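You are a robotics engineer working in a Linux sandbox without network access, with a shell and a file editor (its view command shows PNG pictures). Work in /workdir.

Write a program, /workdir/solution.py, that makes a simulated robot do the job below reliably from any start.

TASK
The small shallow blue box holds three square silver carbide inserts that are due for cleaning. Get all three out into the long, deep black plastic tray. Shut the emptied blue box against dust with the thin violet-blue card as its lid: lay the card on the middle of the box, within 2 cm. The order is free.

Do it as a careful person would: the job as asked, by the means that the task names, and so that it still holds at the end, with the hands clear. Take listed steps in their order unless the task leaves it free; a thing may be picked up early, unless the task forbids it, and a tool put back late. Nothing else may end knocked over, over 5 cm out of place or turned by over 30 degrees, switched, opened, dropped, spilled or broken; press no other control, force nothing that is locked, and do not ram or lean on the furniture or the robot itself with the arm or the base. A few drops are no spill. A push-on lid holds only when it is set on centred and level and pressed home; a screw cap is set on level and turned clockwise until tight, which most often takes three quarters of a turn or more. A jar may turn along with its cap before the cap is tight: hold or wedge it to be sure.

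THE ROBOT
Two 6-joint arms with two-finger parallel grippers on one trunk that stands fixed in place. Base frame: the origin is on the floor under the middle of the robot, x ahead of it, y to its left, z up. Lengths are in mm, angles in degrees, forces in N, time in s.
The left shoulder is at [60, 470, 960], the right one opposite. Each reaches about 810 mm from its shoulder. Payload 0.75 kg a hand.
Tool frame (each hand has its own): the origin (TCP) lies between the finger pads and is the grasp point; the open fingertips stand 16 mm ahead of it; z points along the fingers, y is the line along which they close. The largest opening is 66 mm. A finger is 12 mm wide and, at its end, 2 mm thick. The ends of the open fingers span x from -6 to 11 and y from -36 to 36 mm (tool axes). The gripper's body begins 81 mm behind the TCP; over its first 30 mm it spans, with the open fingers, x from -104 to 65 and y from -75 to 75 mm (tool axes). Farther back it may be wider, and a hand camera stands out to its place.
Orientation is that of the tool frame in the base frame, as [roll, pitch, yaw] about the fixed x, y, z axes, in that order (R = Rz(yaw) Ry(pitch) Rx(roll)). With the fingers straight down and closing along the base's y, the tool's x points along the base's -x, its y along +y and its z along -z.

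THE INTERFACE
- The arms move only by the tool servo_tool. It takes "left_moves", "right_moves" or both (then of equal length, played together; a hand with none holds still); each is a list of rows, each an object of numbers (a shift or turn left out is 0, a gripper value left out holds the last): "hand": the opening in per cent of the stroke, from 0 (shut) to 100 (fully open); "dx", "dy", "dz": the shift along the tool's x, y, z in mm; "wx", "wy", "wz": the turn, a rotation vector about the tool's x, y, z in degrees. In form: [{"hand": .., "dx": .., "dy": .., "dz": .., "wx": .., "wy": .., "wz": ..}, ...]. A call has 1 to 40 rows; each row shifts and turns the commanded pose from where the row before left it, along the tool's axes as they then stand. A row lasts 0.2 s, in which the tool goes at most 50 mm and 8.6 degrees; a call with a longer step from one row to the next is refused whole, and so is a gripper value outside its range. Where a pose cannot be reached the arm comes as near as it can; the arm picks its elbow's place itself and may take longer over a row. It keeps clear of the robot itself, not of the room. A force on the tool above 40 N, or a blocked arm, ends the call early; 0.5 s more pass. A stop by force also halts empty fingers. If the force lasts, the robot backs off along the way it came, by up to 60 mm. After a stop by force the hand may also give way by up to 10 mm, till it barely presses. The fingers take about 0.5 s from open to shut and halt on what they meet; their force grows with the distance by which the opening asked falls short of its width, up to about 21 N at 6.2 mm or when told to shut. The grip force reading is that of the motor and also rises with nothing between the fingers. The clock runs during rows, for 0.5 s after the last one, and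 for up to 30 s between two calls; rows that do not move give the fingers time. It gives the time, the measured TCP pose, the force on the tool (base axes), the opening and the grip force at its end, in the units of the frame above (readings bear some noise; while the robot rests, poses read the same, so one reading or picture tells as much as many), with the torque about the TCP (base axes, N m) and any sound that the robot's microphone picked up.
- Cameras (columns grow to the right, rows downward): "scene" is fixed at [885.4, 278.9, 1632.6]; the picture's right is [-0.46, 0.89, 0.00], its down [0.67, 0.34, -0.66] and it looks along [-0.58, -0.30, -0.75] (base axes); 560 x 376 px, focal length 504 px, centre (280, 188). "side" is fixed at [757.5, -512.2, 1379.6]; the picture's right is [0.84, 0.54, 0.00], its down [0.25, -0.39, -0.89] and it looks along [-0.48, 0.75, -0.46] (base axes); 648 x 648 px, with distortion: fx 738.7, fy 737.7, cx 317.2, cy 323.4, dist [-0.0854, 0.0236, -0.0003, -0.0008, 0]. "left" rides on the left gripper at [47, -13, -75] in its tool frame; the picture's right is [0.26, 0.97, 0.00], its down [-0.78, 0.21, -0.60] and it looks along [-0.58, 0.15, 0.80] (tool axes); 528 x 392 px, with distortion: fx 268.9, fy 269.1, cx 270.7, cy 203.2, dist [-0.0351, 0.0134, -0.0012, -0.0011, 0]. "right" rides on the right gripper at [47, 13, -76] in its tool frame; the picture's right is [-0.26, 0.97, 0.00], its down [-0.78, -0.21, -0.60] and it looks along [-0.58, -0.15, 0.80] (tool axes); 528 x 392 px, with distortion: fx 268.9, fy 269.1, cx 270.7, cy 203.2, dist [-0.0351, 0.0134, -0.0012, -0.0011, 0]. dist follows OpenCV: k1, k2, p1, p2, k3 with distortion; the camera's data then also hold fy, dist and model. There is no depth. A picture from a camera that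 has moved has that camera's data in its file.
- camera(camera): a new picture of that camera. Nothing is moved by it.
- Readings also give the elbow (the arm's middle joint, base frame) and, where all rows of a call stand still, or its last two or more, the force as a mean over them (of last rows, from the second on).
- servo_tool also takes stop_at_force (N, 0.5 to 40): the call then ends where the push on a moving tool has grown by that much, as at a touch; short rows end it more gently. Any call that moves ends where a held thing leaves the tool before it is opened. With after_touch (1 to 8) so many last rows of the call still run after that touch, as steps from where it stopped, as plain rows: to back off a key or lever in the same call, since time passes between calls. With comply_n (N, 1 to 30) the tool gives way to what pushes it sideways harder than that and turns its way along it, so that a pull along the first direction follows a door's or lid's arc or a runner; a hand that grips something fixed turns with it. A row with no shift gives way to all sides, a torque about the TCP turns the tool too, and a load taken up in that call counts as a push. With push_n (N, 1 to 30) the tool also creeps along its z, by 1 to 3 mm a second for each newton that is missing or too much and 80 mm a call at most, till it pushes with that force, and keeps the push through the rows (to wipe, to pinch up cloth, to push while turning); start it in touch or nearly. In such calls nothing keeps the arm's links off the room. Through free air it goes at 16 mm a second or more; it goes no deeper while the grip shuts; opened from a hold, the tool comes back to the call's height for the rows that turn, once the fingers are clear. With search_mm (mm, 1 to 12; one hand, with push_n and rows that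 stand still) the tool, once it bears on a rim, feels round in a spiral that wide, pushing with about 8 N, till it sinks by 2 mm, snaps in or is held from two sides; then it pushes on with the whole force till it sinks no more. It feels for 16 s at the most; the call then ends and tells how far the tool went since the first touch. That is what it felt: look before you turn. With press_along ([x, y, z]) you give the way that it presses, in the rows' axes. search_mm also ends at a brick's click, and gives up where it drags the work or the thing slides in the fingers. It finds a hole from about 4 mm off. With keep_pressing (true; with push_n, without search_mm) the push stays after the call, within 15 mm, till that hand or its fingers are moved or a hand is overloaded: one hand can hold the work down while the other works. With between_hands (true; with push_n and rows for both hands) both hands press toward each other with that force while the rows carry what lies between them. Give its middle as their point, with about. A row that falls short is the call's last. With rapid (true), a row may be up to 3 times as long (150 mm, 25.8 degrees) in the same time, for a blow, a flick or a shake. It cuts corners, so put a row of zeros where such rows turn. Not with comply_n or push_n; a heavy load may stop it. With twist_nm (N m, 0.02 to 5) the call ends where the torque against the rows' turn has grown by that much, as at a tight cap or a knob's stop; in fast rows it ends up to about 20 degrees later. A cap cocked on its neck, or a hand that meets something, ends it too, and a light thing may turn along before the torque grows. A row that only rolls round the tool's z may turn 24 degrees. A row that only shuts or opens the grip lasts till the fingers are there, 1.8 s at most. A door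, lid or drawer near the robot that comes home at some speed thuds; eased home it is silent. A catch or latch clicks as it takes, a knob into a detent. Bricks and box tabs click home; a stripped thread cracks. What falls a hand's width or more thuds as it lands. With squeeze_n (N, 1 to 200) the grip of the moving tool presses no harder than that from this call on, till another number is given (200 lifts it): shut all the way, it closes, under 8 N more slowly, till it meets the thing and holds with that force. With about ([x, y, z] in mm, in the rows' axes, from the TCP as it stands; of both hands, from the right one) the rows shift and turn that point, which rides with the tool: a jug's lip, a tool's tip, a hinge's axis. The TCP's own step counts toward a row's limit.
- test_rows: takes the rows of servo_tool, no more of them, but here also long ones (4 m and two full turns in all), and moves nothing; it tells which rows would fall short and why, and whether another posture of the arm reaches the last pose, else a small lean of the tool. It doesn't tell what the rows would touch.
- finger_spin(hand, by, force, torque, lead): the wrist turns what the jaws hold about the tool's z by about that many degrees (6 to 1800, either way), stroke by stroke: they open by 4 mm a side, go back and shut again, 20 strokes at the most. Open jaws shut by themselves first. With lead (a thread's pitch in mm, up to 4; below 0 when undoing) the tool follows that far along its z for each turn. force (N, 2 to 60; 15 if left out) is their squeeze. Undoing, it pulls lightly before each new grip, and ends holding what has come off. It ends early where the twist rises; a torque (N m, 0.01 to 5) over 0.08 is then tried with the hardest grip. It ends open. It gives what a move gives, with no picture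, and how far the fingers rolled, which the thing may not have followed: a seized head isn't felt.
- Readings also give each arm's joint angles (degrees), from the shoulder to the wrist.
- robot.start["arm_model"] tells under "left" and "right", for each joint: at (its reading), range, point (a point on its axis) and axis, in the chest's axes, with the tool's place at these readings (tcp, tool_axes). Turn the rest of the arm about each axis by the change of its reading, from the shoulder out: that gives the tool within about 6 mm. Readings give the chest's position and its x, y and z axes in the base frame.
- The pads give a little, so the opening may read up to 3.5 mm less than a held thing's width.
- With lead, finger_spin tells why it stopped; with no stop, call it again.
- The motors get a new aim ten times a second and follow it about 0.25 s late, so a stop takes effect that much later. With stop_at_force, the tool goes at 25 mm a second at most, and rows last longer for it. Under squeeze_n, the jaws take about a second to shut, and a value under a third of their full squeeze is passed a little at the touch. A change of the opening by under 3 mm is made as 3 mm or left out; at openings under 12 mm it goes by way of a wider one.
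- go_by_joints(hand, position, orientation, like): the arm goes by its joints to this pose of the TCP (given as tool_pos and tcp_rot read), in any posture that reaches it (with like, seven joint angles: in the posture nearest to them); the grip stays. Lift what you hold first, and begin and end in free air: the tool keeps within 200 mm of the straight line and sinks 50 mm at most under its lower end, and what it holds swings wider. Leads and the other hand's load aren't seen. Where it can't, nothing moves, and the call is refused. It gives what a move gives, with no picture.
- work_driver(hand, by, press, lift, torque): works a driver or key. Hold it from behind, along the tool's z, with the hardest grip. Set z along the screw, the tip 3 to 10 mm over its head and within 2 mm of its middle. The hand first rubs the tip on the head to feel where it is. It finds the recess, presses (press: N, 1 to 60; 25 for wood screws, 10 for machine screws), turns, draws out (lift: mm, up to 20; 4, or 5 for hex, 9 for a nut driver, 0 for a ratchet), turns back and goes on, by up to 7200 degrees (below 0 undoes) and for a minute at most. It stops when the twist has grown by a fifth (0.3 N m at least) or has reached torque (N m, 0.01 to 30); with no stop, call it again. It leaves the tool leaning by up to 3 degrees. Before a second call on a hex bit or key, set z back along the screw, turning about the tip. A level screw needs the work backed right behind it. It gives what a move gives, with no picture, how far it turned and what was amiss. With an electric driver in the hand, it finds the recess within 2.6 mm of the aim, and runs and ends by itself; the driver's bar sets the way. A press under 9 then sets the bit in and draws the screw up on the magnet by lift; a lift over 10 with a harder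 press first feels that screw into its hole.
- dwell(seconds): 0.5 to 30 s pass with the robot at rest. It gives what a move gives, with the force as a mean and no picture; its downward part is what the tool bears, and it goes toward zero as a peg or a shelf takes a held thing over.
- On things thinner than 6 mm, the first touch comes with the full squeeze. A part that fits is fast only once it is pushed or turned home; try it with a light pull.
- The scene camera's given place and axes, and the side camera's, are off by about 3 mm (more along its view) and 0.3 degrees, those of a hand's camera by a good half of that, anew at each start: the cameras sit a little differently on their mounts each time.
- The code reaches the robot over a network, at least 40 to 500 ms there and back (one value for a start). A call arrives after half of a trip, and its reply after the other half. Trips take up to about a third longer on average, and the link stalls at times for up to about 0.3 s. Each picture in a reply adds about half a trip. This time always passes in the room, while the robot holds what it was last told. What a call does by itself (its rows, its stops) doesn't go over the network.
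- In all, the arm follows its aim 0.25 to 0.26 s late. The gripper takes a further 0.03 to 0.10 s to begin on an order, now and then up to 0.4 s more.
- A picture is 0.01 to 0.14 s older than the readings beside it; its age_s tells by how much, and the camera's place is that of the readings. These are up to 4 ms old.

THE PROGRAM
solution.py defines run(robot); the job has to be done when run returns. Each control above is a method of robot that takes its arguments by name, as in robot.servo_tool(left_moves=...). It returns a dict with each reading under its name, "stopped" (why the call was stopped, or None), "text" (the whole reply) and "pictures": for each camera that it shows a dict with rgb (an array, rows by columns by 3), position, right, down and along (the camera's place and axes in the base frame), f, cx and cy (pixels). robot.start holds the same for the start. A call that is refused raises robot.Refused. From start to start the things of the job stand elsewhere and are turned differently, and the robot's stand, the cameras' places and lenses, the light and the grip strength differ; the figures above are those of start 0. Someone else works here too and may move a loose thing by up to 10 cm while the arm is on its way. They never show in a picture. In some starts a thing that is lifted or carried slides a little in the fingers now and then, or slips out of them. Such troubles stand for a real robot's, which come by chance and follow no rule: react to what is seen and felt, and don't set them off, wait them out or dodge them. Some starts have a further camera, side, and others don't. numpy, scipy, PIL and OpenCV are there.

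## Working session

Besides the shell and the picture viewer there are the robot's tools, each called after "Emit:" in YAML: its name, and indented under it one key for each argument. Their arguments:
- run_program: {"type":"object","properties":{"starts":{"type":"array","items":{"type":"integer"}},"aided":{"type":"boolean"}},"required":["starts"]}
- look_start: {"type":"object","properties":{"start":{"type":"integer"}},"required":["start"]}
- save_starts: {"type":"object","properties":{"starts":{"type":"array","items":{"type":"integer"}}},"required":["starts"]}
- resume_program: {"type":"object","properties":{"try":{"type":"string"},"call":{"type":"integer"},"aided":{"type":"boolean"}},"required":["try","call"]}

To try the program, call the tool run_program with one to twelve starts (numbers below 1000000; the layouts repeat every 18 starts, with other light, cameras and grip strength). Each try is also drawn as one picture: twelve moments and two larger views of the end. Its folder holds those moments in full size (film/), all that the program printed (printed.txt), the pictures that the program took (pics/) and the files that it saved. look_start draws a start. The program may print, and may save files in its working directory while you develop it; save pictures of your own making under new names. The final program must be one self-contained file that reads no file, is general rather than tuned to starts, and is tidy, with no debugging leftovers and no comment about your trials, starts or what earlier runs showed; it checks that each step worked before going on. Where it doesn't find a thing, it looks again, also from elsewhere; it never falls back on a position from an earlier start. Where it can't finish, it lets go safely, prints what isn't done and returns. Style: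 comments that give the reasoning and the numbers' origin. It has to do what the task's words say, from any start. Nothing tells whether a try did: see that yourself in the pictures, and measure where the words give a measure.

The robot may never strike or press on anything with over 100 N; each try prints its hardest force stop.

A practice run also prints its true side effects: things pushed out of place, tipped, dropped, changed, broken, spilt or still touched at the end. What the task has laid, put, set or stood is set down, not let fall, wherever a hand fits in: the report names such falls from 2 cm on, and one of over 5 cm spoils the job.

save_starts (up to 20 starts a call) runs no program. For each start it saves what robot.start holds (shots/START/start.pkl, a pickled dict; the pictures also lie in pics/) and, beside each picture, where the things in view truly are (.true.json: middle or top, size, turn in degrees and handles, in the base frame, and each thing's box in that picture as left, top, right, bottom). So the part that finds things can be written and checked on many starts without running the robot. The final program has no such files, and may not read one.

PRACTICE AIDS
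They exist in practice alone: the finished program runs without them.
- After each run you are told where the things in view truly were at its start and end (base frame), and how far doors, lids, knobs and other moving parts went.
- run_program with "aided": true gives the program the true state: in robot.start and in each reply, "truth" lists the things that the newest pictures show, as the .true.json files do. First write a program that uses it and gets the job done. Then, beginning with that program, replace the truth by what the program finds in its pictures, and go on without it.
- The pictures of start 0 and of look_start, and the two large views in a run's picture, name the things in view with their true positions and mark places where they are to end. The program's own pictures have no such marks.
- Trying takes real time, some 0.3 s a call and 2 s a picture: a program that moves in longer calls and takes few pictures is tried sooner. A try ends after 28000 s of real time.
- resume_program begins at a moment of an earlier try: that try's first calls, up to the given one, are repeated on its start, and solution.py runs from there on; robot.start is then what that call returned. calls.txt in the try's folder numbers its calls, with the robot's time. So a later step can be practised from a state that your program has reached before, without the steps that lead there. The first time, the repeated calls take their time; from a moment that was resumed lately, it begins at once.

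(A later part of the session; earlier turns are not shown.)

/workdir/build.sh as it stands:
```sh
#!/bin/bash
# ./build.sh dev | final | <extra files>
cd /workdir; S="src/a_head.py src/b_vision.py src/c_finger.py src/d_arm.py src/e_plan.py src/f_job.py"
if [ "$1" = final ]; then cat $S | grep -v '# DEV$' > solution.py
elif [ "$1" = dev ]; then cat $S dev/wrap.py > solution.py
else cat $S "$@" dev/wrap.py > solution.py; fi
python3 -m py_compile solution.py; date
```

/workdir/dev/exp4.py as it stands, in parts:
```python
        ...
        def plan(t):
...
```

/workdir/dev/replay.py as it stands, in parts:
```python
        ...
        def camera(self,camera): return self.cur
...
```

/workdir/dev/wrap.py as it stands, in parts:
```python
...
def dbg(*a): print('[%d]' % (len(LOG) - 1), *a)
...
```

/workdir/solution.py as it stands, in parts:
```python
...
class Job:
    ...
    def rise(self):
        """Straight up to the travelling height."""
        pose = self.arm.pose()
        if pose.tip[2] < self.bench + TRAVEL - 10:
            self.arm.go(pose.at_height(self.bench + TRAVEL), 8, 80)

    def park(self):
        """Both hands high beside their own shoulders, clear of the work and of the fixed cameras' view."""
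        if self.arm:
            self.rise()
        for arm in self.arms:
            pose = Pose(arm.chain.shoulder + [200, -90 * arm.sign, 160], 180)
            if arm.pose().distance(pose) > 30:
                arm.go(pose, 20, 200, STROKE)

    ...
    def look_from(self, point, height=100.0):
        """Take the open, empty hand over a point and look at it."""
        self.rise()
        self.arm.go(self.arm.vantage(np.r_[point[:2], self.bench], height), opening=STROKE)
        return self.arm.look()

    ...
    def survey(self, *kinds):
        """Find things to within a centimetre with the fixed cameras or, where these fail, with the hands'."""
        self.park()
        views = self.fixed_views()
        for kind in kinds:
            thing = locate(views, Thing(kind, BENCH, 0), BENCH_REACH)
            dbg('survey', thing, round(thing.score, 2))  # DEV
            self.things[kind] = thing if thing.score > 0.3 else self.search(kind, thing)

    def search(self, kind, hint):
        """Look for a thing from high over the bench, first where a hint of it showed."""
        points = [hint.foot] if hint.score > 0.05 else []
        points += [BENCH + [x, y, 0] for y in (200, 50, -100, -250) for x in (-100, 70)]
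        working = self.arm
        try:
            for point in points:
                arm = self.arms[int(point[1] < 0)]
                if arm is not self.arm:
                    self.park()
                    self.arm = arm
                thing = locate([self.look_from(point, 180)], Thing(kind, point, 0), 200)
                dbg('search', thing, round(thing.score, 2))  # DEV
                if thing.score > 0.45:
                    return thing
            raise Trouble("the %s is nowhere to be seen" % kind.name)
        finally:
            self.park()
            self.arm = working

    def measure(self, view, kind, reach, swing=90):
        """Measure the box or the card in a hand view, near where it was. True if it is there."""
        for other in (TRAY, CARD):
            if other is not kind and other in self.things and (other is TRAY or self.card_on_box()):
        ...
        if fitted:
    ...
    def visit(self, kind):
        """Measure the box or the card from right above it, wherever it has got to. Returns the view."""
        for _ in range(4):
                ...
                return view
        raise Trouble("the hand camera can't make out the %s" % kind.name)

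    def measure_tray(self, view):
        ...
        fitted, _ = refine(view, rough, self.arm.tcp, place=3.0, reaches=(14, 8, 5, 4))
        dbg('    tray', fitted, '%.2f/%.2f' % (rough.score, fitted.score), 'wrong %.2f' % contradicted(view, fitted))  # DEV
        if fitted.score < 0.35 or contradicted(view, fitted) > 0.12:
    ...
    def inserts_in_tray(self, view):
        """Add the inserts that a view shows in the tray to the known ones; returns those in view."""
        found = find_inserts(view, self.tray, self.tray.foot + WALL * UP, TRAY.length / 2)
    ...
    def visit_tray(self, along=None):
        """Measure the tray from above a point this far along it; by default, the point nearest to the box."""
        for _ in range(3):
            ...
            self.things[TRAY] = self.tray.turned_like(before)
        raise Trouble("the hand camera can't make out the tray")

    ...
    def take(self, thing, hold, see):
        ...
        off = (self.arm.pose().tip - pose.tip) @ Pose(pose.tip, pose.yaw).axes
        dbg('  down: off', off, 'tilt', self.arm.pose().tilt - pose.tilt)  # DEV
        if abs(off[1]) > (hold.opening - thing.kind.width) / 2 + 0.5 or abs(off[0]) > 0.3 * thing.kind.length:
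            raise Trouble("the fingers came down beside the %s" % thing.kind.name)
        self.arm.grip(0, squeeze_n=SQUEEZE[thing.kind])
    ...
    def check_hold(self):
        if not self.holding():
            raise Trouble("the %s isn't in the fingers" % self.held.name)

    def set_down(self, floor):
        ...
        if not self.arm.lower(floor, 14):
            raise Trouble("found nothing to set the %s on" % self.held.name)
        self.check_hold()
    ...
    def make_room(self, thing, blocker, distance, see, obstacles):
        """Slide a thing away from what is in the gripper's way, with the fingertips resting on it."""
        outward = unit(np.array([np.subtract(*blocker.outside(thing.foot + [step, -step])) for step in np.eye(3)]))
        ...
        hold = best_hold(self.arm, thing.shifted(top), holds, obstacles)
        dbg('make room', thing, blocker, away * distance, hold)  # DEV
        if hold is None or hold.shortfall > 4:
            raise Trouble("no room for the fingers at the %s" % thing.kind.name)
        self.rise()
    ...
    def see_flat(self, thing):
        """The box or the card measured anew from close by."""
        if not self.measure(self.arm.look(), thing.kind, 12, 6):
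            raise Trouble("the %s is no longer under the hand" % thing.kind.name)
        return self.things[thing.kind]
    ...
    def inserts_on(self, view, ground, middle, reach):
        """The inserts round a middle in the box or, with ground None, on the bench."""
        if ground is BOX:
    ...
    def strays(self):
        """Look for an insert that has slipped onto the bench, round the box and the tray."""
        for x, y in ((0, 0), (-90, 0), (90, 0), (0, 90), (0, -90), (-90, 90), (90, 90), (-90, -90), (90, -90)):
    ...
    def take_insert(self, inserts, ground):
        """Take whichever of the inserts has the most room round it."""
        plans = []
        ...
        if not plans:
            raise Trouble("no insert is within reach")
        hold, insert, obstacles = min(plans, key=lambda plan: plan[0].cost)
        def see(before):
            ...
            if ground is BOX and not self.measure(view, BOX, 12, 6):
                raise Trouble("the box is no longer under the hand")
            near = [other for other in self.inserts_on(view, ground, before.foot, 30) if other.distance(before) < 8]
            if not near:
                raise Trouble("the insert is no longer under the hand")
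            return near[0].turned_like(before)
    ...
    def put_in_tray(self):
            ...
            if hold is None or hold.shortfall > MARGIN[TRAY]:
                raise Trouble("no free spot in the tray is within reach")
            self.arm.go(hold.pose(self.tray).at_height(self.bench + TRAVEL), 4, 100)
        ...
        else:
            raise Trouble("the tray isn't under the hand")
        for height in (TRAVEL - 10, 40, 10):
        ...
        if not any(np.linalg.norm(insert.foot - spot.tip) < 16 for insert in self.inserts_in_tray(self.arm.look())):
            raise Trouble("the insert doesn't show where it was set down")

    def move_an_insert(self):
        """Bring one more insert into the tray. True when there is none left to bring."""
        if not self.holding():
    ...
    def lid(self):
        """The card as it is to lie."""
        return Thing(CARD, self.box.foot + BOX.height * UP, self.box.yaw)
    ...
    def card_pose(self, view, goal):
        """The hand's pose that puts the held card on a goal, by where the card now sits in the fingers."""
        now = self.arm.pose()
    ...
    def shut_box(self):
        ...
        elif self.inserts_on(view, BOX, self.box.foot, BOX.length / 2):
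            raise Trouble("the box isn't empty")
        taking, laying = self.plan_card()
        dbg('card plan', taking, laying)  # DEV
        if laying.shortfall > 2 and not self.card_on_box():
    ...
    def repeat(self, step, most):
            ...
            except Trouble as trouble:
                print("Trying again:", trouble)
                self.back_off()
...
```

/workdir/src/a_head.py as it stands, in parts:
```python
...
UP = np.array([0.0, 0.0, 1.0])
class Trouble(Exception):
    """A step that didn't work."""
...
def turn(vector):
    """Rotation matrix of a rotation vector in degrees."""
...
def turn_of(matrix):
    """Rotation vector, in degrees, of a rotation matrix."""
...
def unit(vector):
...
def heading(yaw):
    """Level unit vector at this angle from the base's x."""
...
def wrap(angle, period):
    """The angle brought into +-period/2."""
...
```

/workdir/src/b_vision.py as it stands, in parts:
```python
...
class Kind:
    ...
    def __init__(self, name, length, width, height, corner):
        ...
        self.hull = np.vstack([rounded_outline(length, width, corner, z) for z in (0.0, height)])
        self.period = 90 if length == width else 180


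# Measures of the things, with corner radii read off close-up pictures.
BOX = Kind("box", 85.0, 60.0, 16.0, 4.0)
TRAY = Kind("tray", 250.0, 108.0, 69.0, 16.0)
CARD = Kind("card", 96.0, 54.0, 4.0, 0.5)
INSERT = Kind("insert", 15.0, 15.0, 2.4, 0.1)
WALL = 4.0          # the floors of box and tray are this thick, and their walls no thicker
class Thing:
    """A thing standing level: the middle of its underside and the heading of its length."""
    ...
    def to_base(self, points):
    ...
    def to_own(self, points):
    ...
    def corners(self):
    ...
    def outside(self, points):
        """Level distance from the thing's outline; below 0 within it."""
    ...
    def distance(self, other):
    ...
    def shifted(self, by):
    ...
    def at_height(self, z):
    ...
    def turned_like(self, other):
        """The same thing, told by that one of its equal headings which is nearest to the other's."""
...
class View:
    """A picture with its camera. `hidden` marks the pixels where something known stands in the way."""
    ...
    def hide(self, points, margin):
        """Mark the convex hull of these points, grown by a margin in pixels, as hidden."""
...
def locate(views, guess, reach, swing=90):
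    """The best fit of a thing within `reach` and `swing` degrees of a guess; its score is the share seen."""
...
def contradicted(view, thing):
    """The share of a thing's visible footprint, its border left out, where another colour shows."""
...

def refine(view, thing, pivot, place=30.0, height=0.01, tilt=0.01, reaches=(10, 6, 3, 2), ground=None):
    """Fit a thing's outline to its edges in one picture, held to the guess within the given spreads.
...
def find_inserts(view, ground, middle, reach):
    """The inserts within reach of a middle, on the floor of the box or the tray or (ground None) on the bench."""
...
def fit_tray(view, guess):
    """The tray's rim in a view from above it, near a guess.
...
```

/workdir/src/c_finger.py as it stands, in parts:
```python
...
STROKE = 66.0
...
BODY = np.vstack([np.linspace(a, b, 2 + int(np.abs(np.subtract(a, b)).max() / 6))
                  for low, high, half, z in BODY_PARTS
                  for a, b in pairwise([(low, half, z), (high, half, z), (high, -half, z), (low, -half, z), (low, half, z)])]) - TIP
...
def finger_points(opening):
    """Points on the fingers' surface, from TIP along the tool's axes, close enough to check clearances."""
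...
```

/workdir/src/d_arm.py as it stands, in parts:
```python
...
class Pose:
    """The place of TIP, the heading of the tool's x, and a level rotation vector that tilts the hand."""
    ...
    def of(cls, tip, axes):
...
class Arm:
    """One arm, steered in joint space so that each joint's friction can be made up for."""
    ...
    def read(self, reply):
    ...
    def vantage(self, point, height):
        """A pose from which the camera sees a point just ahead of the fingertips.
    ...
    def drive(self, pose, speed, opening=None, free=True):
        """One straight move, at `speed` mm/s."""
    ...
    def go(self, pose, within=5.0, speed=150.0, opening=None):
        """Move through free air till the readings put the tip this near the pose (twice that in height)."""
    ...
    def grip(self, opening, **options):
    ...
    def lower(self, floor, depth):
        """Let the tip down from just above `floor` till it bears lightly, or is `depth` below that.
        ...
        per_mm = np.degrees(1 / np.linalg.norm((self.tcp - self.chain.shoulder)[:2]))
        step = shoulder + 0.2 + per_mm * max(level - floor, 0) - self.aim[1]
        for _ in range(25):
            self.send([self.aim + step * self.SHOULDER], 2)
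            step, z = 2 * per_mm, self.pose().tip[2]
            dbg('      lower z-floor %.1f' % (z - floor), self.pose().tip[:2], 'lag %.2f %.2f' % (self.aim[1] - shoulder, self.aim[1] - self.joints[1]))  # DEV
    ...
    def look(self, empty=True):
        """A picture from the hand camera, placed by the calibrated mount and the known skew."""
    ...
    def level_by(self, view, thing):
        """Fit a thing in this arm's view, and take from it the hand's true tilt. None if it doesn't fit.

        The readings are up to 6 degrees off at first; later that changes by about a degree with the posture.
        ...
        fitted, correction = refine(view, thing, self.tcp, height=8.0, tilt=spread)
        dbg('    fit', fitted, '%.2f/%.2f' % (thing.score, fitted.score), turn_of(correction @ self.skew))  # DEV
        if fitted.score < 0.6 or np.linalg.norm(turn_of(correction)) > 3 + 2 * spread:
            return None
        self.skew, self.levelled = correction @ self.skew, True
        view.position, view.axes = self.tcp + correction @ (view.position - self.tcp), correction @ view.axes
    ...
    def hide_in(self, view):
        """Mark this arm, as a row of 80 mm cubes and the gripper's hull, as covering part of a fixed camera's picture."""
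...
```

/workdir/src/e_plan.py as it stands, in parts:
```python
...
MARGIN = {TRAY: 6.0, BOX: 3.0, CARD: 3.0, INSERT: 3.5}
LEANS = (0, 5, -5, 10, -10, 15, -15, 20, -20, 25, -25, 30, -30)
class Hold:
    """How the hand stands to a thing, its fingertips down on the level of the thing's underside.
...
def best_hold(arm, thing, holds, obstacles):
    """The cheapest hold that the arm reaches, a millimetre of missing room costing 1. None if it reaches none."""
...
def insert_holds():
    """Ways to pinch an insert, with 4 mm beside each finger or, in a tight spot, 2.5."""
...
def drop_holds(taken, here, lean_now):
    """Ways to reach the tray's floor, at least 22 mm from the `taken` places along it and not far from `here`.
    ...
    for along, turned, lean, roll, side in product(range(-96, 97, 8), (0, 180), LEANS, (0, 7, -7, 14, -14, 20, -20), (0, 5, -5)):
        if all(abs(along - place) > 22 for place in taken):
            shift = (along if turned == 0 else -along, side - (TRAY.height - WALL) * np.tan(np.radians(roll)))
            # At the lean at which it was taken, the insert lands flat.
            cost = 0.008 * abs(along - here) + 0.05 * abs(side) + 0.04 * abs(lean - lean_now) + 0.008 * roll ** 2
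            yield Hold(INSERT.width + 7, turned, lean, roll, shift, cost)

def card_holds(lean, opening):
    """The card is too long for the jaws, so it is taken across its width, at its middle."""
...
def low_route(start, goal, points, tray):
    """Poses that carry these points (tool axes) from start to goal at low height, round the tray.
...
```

```bash
cd /workdir && cat > src/f_job.py <<'E'


# ---------------------------------------------------------------- the job

INSERTS = 3
# The middle and the reach of the part of the bench that the arms can work on. The height is a first
# guess only: the hand camera measures it, and the fingers feel for it.
BENCH, BENCH_REACH = np.array([450.0, 0.0, 880.0]), 380.0
# The fingertips cross the bench this high: the tray is 69 mm tall and nothing near it over 76.
TRAVEL = 92.0
# Things are lifted this high, 15 mm over the box's rim.
LIFT = BOX.height + 15
# A firm hold on a few grams of carbide; the card is squeezed no harder than its weight needs.
SQUEEZE = {INSERT: 12.0, CARD: 8.0}
# How much wider than its width a held thing may read: an insert's diagonal; for the card, less than the box.
ASKEW = {INSERT: 7.0, CARD: 3.5}
# The task allows the card 20 mm from the box's middle; half of that is left for the measuring error.
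LID_WITHIN = 10.0


class Job:
    def __init__(self, robot):
        self.robot = robot
        self.arms = [Arm(robot, "left"), Arm(robot, "right")]
        self.arm = None         # the arm at work; the places below are as its camera sees them
        self.things = {}        # box, tray and card by their kinds
        self.slant = 0.0        # how far from level the card was last seen to lie on the box
        self.card_home = None   # where the card last lay free on the bench
        self.in_tray = []       # inserts seen in the tray, in the tray's own axes
        self.held = None        # the thing in the fingers, at the place from which it was taken
        self.hold = None        # and how it was taken

    box = property(lambda self: self.things[BOX])
    tray = property(lambda self: self.things[TRAY])
    card = property(lambda self: self.things[CARD])
    bench = property(lambda self: self.box.foot[2] if BOX in self.things else BENCH[2])

    # -- arms

    def rise(self):
        """Straight up to the travelling height."""
        pose = self.arm.pose()
        if pose.tip[2] < self.bench + TRAVEL - 10:
            self.arm.go(pose.at_height(self.bench + TRAVEL), 8, 80)

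    def park(self):
        """Both hands high beside their own shoulders, clear of the work and of the fixed cameras' view."""
        if self.arm:
            self.rise()
        for arm in self.arms:
            pose = Pose(arm.chain.shoulder + [200, -90 * arm.sign, 160], 180)
            if arm.pose().distance(pose) > 30:
                arm.go(pose, 20, 200, STROKE)

    def use(self, *things):
        """Work with the arm whose shoulder is nearest to all of these things; change arms only for 20 mm or more."""
        way = lambda arm: max(np.linalg.norm(thing.foot - arm.chain.shoulder) for thing in things)
        arm = min(self.arms, key=lambda arm: way(arm) - 20 * (arm is self.arm))
        if arm is not self.arm:
            self.park()
            self.arm = arm
            # Each arm has its own errors, so it measures the things anew.
            self.visit(CARD if self.over_box(self.card) else BOX)
            self.visit_tray()

    def look_from(self, point, height=100.0):
        """Take the open, empty hand over a point and look at it."""
        self.rise()
        self.arm.go(self.arm.vantage(np.r_[point[:2], self.bench], height), opening=STROKE)
        return self.arm.look()

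    # -- finding things

    def fixed_views(self):
        views = []
        for name in ("scene", "side"):
            if name in self.robot.start["pictures"]:
                views.append(View(self.robot.camera(camera=name)["pictures"][name]))
                for arm in self.arms:
                    arm.hide_in(views[-1])
        return views

    def survey(self, *kinds):
        """Find things to within a centimetre with the fixed cameras or, where these fail, with the hands'."""
        self.park()
        views = self.fixed_views()
        for kind in kinds:
            thing = locate(views, Thing(kind, BENCH, 0), BENCH_REACH)
            dbg('survey', thing, round(thing.score, 2))  # DEV
            thing = thing if thing.score > 0.3 else self.search(kind, thing)
            self.things[kind] = thing.turned_like(self.things.get(kind, thing))

    def search(self, kind, hint):
        """Look for a thing from high over the bench, first where a hint of it showed."""
        points = [hint.foot] if hint.score > 0.05 else []
        points += [BENCH + [x, y, 0] for y in (200, 50, -100, -250) for x in (-100, 70)]
        working = self.arm
        try:
            for point in points:
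                arm = self.arms[int(point[1] < 0)]
                if arm is not self.arm:
                    self.park()
                    self.arm = arm
                thing = locate([self.look_from(point, 180)], Thing(kind, point, 0), 200)
                dbg('search', thing, round(thing.score, 2))  # DEV
                if thing.score > 0.45:
                    return thing
            raise Trouble("the %s is nowhere to be seen" % kind.name)
        finally:
            self.park()
            self.arm = working

    def over_box(self, card, margin=0.0):
        """Whether the card's outline reaches over the box's, or to within a margin of it."""
        return self.box.outside(card.to_base(CARD.rim)).min() < margin

    def measure(self, view, kind, reach, swing=90):
        """Measure the box or the card in a hand view, near where it was. True if it is there."""
        for other in (TRAY, CARD):
            if other is not kind:
                view.hide(self.things[other].corners(), 2)
        rough = locate([view], self.things[kind], reach, swing)
        if rough.score < 0.03:
            return False
        if kind is CARD and self.over_box(rough, 10):
            # At the box the card may lie aslant, so there it can't serve to level the hand.
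            fitted, slant = refine(view, rough, rough.foot, height=12.0, tilt=8.0, ground=BOX)
            self.slant = np.linalg.norm(turn_of(slant))
            dbg('    at box', fitted, '%.2f/%.2f' % (rough.score, fitted.score), turn_of(slant))  # DEV
        else:
            fitted = self.arm.level_by(view, rough)
        if fitted.score < GOOD_FIT:
            return False
        self.things[kind] = fitted.turned_like(self.things[kind])
        return True

    def visit(self, kind):
        """Measure the box or the card from right above it, wherever it has got to. Returns the view."""
        for _ in range(4):
            before = self.things[kind]
            view = self.look_from(before.foot)
            if not self.measure(view, kind, 130):
                self.survey(TRAY, *{CARD, kind})
            elif self.things[kind].distance(before) < 25:
                return view
        raise Trouble("the hand camera can't make out the %s" % kind.name)

    def measure_tray(self, view):
        """Measure the tray in a view from above it. True if it is about where it was."""
        fitted = fit_tray(view, self.tray.at_height(self.bench))
        dbg('    tray', fitted, '%.2f' % fitted.score, 'wrong %.2f' % contradicted(view, fitted))  # DEV
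        if fitted.score < 0.5 or contradicted(view, fitted) > 0.15:
            return False
        self.things[TRAY] = fitted
        return True

    def inserts_in_tray(self, view):
        """Add the inserts that a view shows in the tray to the known ones; returns those in view."""
        found = find_inserts(view, self.tray, self.tray.foot + WALL * UP, TRAY.length / 2)
        for insert in found:
            place = self.tray.to_own(insert.foot)
            self.in_tray = [other for other in self.in_tray if np.linalg.norm(other - place) > 11] + [place]
        dbg('    in tray', found, len(self.in_tray))  # DEV
        return found

    def visit_tray(self, along=None):
        """Measure the tray from above a point this far along it; by default, the point nearest to the box."""
        for attempt in range(3):
            where = np.clip(self.tray.to_own(self.box.foot)[0], -60, 60) if along is None else along
            view = self.look_from(self.tray.to_base([where, 0, 0]), 130 + 25 * attempt)
            if self.measure_tray(view):
                return self.inserts_in_tray(view)
            self.survey(TRAY)
        raise Trouble("the hand camera can't make out the tray")

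    def count_in_tray(self):
        """Count the inserts in the tray anew: over where they were seen and, if need be, from end to end."""
        places = [np.mean(self.in_tray, 0)[0]] if self.in_tray else []
        self.in_tray = []
        for along in places + [0, 70, -70]:
            if len(self.in_tray) < INSERTS:
                self.visit_tray(along)
        return len(self.in_tray)

    # -- taking and setting down

    def take(self, thing, hold, see, depth=4.0):
        """Pinch a thing by its edges and lift it; `see` measures it anew at each stage.

        The fingertips go down till they bear on the thing's floor, or are `depth` below it.
        """
        dbg('take', thing, hold)  # DEV
        self.rise()
        self.arm.go(hold.pose(thing).at_height(self.bench + TRAVEL))
        # At 30 mm the tip is above the box's walls; at 7 it is above inserts and card.
        for height, within in ((30, 2.0), (7, 1.2)):
            for _ in range(3):
                self.arm.go(hold.pose(thing).shifted(height * UP), within, 70, hold.opening)
                thing = see(thing)
                dbg('  hover', height, 'err', self.arm.pose().tip - hold.pose(thing).tip)  # DEV
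                if self.arm.pose().distance(hold.pose(thing)) < 1.5 * within:
                    break
        self.arm.lower(hold.pose(thing).tip[2], depth)
        pose = hold.pose(see(thing))
        off = (self.arm.pose().tip - pose.tip) @ Pose(pose.tip, pose.yaw).axes
        dbg('  down: off', off, 'tilt', self.arm.pose().tilt - pose.tilt)  # DEV
        if abs(off[1]) > (hold.opening - thing.kind.width) / 2 + 0.5 or abs(off[0]) > 0.3 * thing.kind.length:
            raise Trouble("the fingers came down beside the %s" % thing.kind.name)
        self.arm.grip(0, squeeze_n=SQUEEZE[thing.kind])
        self.held, self.hold = thing, hold
        dbg('  grip', self.arm.opening)  # DEV
        self.check_hold()
        self.arm.go(self.arm.pose().at_height(self.bench + LIFT), 5, 40)
        self.check_hold()

    def holding(self):
        """The pads give, so a held thing reads up to 3.5 mm under its width."""
        return self.held is not None and -4.5 < self.arm.opening - self.held.kind.width < ASKEW[self.held.kind]

    def check_hold(self):
        if not self.holding():
            raise Trouble("the %s isn't in the fingers" % self.held.kind.name)

    def let_go(self):
        """Open by 3.5 mm beside each finger, and rise."""
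        self.arm.grip(max(self.arm.opening, self.held.kind.width) + 7)
        self.held = None
        self.arm.go(self.arm.pose().shifted(20 * UP), 5, 40)
        self.rise()

    def set_down(self, floor):
        """Lower the held thing till it bears, within 8 mm of the expected height, and let go."""
        if not self.arm.lower(floor, 8):
            raise Trouble("found nothing to set the %s on" % self.held.kind.name)
        self.check_hold()
        self.let_go()

    def make_room(self, thing, blocker, distance, see, obstacles):
        """Slide a thing away from what is in the gripper's way, with the fingertips resting on it."""
        outward = unit(np.array([np.subtract(*blocker.outside(thing.foot + [step, -step])) for step in np.eye(3)]))
        away = outward * (1 if blocker.outside(thing.foot) > 0 else -1)
        top = UP * (WALL if thing.kind is BOX else thing.kind.height)
        sides = (0,) if thing.kind is INSERT else (0, 14, -14)
        holds = [Hold(0, turned, lean, shift=(0, side), cost=0.05 * abs(side))
                 for turned, lean, side in product((0, 90, 180, 270), LEANS, sides)]
        hold = best_hold(self.arm, thing.shifted(top), holds, obstacles)
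        dbg('make room', thing, blocker, away * distance, hold)  # DEV
        if hold is None or hold.shortfall > 4:
            raise Trouble("no room for the fingers at the %s" % thing.kind.name)
        self.rise()
        self.arm.go(hold.pose(thing).at_height(self.bench + TRAVEL), opening=hold.opening)
        self.arm.go(hold.pose(thing).shifted(top + 28 * UP), 3, 70)
        thing = see(thing)
        self.arm.go(hold.pose(thing).shifted(top + 7 * UP), 2, 70)
        self.arm.lower(hold.pose(thing).tip[2] + top[2], 4)
        # Aiming 5 mm too deep keeps a few newtons on the tips.
        self.arm.drive(self.arm.pose().shifted(away * distance - 5 * UP), 20, free=False)
        self.arm.go(self.arm.pose().shifted(25 * UP), 5, 40)

    def see_flat(self, thing):
        """The box or the card measured anew from close by."""
        if not self.measure(self.arm.look(), thing.kind, 12, 6):
            raise Trouble("the %s is no longer under the hand" % thing.kind.name)
        return self.things[thing.kind]

    # -- the inserts

    def inserts_on(self, view, ground, middle, reach):
        """The inserts round a middle in the box or, with ground None, on the bench."""
        if ground is BOX:
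            return find_inserts(view, self.box, np.r_[middle[:2], self.bench + WALL], reach)
        for thing in self.things.values():
            view.hide(thing.corners(), 4)
        return find_inserts(view, None, np.r_[middle[:2], self.bench], reach)

    def strays(self):
        """Look for an insert that has slipped onto the bench, round the box and the tray."""
        for x, y in ((0, 0), (-90, 0), (90, 0), (0, 90), (0, -90), (-90, 90), (90, 90), (-90, -90), (90, -90)):
            point = self.box.to_base([x, y, 0])
            found = self.inserts_on(self.look_from(point, 120), None, point, 90)
            if found:
                return self.inserts_on(self.look_from(found[0].foot), None, found[0].foot, 30)
        return []

    def take_insert(self, inserts, ground):
        """Take whichever of the inserts has the most room round it."""
        plans = []
        for insert in inserts:
            obstacles = [other for other in inserts if other is not insert] + list(self.things.values())
            hold = best_hold(self.arm, insert, insert_holds(), obstacles)
            if hold:
                plans.append((hold, insert, obstacles))
        if not plans:
            raise Trouble("no insert is within reach")
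        hold, insert, obstacles = min(plans, key=lambda plan: plan[0].cost)

        def see(before):
            view = self.arm.look()
            if ground is BOX and not self.measure(view, BOX, 12, 6):
                raise Trouble("the box is no longer under the hand")
            near = [other for other in self.inserts_on(view, ground, before.foot, 30) if other.distance(before) < 8]
            if not near:
                raise Trouble("the insert is no longer under the hand")
            return near[0].turned_like(before)

        if hold.shortfall <= 3:
            self.take(insert, hold, see)
        elif ground is BOX and hold.blocker.kind is TRAY:
            self.make_room(self.box, self.tray, hold.shortfall + 8, self.see_flat, obstacles + [insert])
        else:
            self.make_room(insert, hold.blocker, hold.shortfall + 6, see, obstacles)

    def over_free_spot(self):
        """Carry the held insert over a spot of the tray's floor that is seen to be free; returns the pose for it."""
        self.rise()
        for _ in range(4):
            holds = drop_holds([place[0] for place in self.in_tray], self.tray.to_own(self.arm.pose().tip)[0], self.hold.lean)
            hold = best_hold(self.arm, self.tray.shifted(WALL * UP), holds, [self.tray])
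            dbg('drop', hold, hold and hold.pose(self.tray).tip)  # DEV
            if hold is None or hold.shortfall > MARGIN[TRAY]:
                raise Trouble("no free spot in the tray is within reach")
            self.arm.go(hold.pose(self.tray).at_height(self.bench + TRAVEL), 4, 100)
            self.check_hold()
            view = self.arm.look(empty=False)
            view.hide(Thing(INSERT, self.arm.pose().tip, self.arm.pose().yaw).corners(), 12)
            if not self.measure_tray(view):
                self.things[TRAY] = locate([view] + self.fixed_views(), self.tray, 140).turned_like(self.tray)
                continue
            spot = hold.pose(self.tray.shifted(WALL * UP))
            if all(np.linalg.norm(insert.foot - spot.tip) > 19 for insert in self.inserts_in_tray(view)):
                if self.arm.pose().distance(spot) < 15:
                    return spot
        raise Trouble("the tray isn't under the hand")

    def put_in_tray(self):
        """Set the held insert down on the tray's floor."""
        spot = self.over_free_spot()
        # Centre the hand while it is still above the rim, and again halfway down.
        for height in (TRAVEL - 10, 40, 10):
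            if height < 50 or self.arm.pose().distance(spot) > 3:
                self.arm.go(spot.shifted(height * UP), 3, 70)
        self.check_hold()
        self.set_down(spot.tip[2])
        if not any(np.linalg.norm(insert.foot - spot.tip) < 16 for insert in self.inserts_in_tray(self.arm.look())):
            raise Trouble("the insert doesn't show where it was set down")

    def move_an_insert(self):
        """Bring one more insert into the tray. True when there is none left to bring."""
        if not self.holding():
            self.use(self.box)
            view = self.visit(BOX)
            inserts, ground = self.inserts_on(view, BOX, self.box.foot, BOX.length / 2), BOX
            if not inserts and self.count_in_tray() < INSERTS:
                inserts, ground = self.strays(), None
            if not inserts:
                return True
            self.take_insert(inserts, ground)
        if self.holding():
            self.put_in_tray()
        return False

    # -- the card

    def lid(self):
        """The card as it is to lie."""
        return Thing(CARD, self.box.foot + BOX.height * UP, self.box.yaw)

    def laying_hold(self, goal, lean):
        return best_hold(self.arm, goal, card_holds(lean, CARD.width + 7), [self.tray])

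    def plan_card(self, goal):
        """Holds for taking the card and for laying it on a goal, of equal lean so that it arrives level."""
        obstacles = [self.tray] if self.over_box(self.card) else [self.tray, self.box]
        plans = [(best_hold(self.arm, self.card, card_holds(lean, 64), obstacles), self.laying_hold(goal, lean))
                 for lean in LEANS]
        plans = [plan for plan in plans if all(plan)]
        if not plans:
            raise Trouble("the arm doesn't reach both the card and its place")
        return min(plans, key=lambda plan: plan[0].cost + plan[1].cost)

    def card_pose(self, view, goal):
        """The hand's pose that puts the held card on a goal, by where the card now sits in the fingers."""
        now = self.arm.pose()
        level = turn(self.hold.lean * heading(now.yaw - 90) - now.tilt)
        view.position, view.axes = now.tip + level @ (view.position - now.tip), level @ view.axes
        guess = Thing(CARD, np.zeros(3), now.yaw)
        guess = guess.shifted(now.tip - Hold(0, 0, self.hold.lean, shift=self.hold.shift).pose(guess).tip)
        card, correction = refine(view, locate([view], guess, 20, 6), now.tip, height=3.0, tilt=6.0, reaches=(24, 12, 6, 3))
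        dbg('    in hand', card, round(card.score, 2), 'vs', guess, turn_of(correction))  # DEV
        if card.score < 0.5:
            card, correction = guess, np.eye(3)
        swing = turn(UP * wrap(goal.yaw - card.yaw, CARD.period))
        return Pose.of(goal.foot + swing @ (now.tip - card.foot), swing @ correction @ level @ now.axes)

    def carry_card(self, goal):
        """Carry the held card over a goal, low and round the tray so that a slip does no harm."""
        hold = self.laying_hold(goal, self.hold.lean)
        if hold is None:
            raise Trouble("the card's place is out of reach")
        start, end = self.arm.pose(), hold.pose(goal)
        card = (self.held.corners() - self.hold.pose(self.held).tip) @ self.hold.pose(self.held).axes
        points = np.vstack([finger_points(self.arm.opening), BODY, card])
        low, high = self.bench + LIFT, self.bench + TRAVEL
        route = low_route(start.at_height(low), end.at_height(low), points, self.tray)
        dbg('route', route and [pose.tip for pose in route], hold)  # DEV
        for pose in route or [start.at_height(high), end.at_height(high), end.at_height(low)]:
            self.arm.go(pose, 6, 80)
            self.things[CARD] = Thing(CARD, np.r_[pose.tip[:2], self.bench], pose.yaw)
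            self.check_hold()

    def check_box_below(self):
        """The held card hides a box that is right below it, so blue in any camera's view tells of a move."""
        views = [self.arm.look(empty=False)] + self.fixed_views()
        for view in views:
            view.hide(self.card.at_height(self.arm.pose().tip[2]).corners(), 2)
        box = locate(views, self.box, 130)
        dbg('    box below', box, round(box.score, 2))  # DEV
        if box.score > 0.12 and box.distance(self.box) > 12:
            self.things[BOX] = box
            raise Trouble("the box has been moved")

    def lay_card(self, goal):
        """Lay the held card down on a goal that it is right above."""
        for gap in (14, 7):
            pose = self.card_pose(self.arm.look(empty=False), goal)
            self.arm.go(pose.shifted(gap * UP), 1.5, 50)
            dbg('  lid err', self.arm.pose().tip - pose.tip, pose.tilt)  # DEV
            self.check_hold()
        self.set_down(pose.tip[2])
        self.things[CARD] = goal

    def lid_sits(self, view):
        """Whether the card lies level on the middle of the box, whose rim shows beside it."""
        view.hide(self.card.corners(), 1)
        self.things[BOX] = locate([view], self.box, 40, 6)
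        dbg('lid', self.card, self.box, round(self.box.score, 2), round(self.slant, 1))  # DEV
        return (self.card.distance(self.box) < LID_WITHIN and abs(wrap(self.card.yaw - self.box.yaw, 180)) < 10
                and self.card.foot[2] > self.bench + BOX.height / 2 and self.slant < 4.5)

    def shut_box(self):
        """One more step toward the card's lying on the box. True when it is seen to lie there."""
        if self.holding():
            self.put_back()
        self.use(self.box, self.card)
        view = self.visit(CARD)
        if self.over_box(self.card):
            if self.lid_sits(view):
                return True
            # Take it off again. Nothing lies under the fingertips here, so they stop 1 mm above its underside.
            self.take(self.card, self.plan_card(self.card_home)[0], self.see_flat, depth=-1.0)
            self.put_back()
            return False
        if not self.over_box(self.card, 30):
            self.card_home = self.card
        if self.inserts_on(self.visit(BOX), BOX, self.box.foot, BOX.length / 2):
            raise Trouble("the box isn't empty")
        taking, laying = self.plan_card(self.lid())
        dbg('card plan', taking, laying)  # DEV
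        if laying.shortfall > 2:
            self.make_room(self.box, self.tray, laying.shortfall + 5, self.see_flat, [self.tray, self.box])
        elif taking.shortfall > 2:
            self.make_room(self.card, taking.blocker, taking.shortfall + 6, self.see_flat, [self.tray, self.box])
        else:
            self.take(self.card, taking, self.see_flat)
            self.carry_card(self.lid())
            self.check_box_below()
            self.lay_card(self.lid())
        return False

    # -- the whole

    def put_back(self):
        """Set the held thing down where it came from."""
        if self.held.kind is CARD:
            self.carry_card(self.card_home)
            return self.lay_card(self.card_home)
        pose = self.hold.pose(self.held)
        self.rise()
        for stage in (pose.at_height(self.bench + TRAVEL), pose.shifted(30 * UP), pose.shifted(8 * UP)):
            self.arm.go(stage, 3, 70)
        self.set_down(pose.tip[2])

    def repeat(self, step, most):
        """Run a step till it says that all is done. Each run looks afresh, so a trouble only costs a turn."""
        for _ in range(most):
            try:
                if self.held and not self.holding():
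                    self.let_go()
                if step():
                    return True
            except Trouble as trouble:
                print("Trying again:", trouble)
        return False

    def find_all(self):
        self.survey(TRAY, BOX, CARD)
        self.card_home = self.card
        return True

    def free_hand(self):
        if self.holding():
            self.put_back()
        return True

    def withdraw(self):
        self.park()
        return True

    def do(self):
        """Returns what isn't done."""
        if not self.repeat(self.find_all, 2):
            return ["nothing is done: the box, the tray and the card weren't all found"]
        undone = []
        emptied = self.repeat(self.move_an_insert, 14)
        self.repeat(self.free_hand, 2)
        if not emptied or len(self.in_tray) < INSERTS:
            undone.append("only %d of the %d inserts were seen in the tray" % (len(self.in_tray), INSERTS))
        if not (emptied and self.repeat(self.shut_box, 10)):
            undone.append("the box isn't seen to be shut with the card")
        self.repeat(self.free_hand, 2)
        if not self.repeat(self.withdraw, 3):
            undone.append("the hands aren't clear of the work")
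        return undone


def run(robot):
    undone = Job(robot).do()
    for item in undone:
        print("Not done:", item)
    if not undone:
        print("The inserts lie in the tray and the card lies on the box.")
E
python3 - <<'E'
p='/workdir/src/b_vision.py'; s=open(p).read()
s=s.replace('''        self.period = 90 if''','''        flat = self.hull[:len(self.hull) // 2]
        self.rim = np.linspace(flat, np.roll(flat, 1, axis=0), 12).reshape(-1, 3)
        self.period = 90 if''')
s=s.replace('''def refine(view''','''# A fit is believed when this share of the visible outline lies on edges.
GOOD_FIT = 0.6


def refine(view''')
open(p,'w').write(s)
p='/workdir/src/d_arm.py'; s=open(p).read()
s=s.replace('''        """Fit a thing in this arm's view, and take from it the hand's true tilt. None if it doesn't fit.
''','''        """Fit a thing in this arm's view, and take from a good fit the hand's true tilt.
''')
s=s.replace('''        if fitted.score < 0.6 or np.linalg.norm(turn_of(correction)) > 3 + 2 * spread:
            return None
''','''        if fitted.score < GOOD_FIT or np.linalg.norm(turn_of(correction)) > 3 + 2 * spread:
            return Thing(thing.kind, thing.foot, thing.yaw)
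''')
s=s.replace('''        step = shoulder + 0.2 + per_mm * max(level - floor, 0) - self.aim[1]
''','''        # Where no touch is wanted (a depth below 0), the first step stops short and the others are finer.
        stride = 2.0 if depth > 0 else 0.8
        step = shoulder + 0.2 + per_mm * max(level - floor + 3 * min(depth, 0), 0) - self.aim[1]
''').replace("step, z = 2 * per_mm,","step, z = stride * per_mm,")
open(p,'w').write(s)
p='/workdir/src/e_plan.py'; s=open(p).read()
s=s.replace('''        if all(abs(along - place) > 22 for place in taken):
''','''        gap = min((abs(along - place) for place in taken), default=np.inf)
        if gap > 22:
''').replace('''            yield Hold(INSERT.width + 7, turned, lean, roll, shift, cost)''','''            yield Hold(INSERT.width + 7, turned, lean, roll, shift, cost + 0.05 * max(32 - gap, 0))''')
open(p,'w').write(s)
E
./build.sh dev; cat > dev/show.sh <<'E'
#!/bin/bash
# brief view of a run's print-out
for d in "$@"; do echo "=== $d"; grep -v -E 'cand |lower z|  fit |hover' $d/printed.txt | cut -c1-190; done
E
chmod +x dev/show.sh
```

```text
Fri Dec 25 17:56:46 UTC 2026
```

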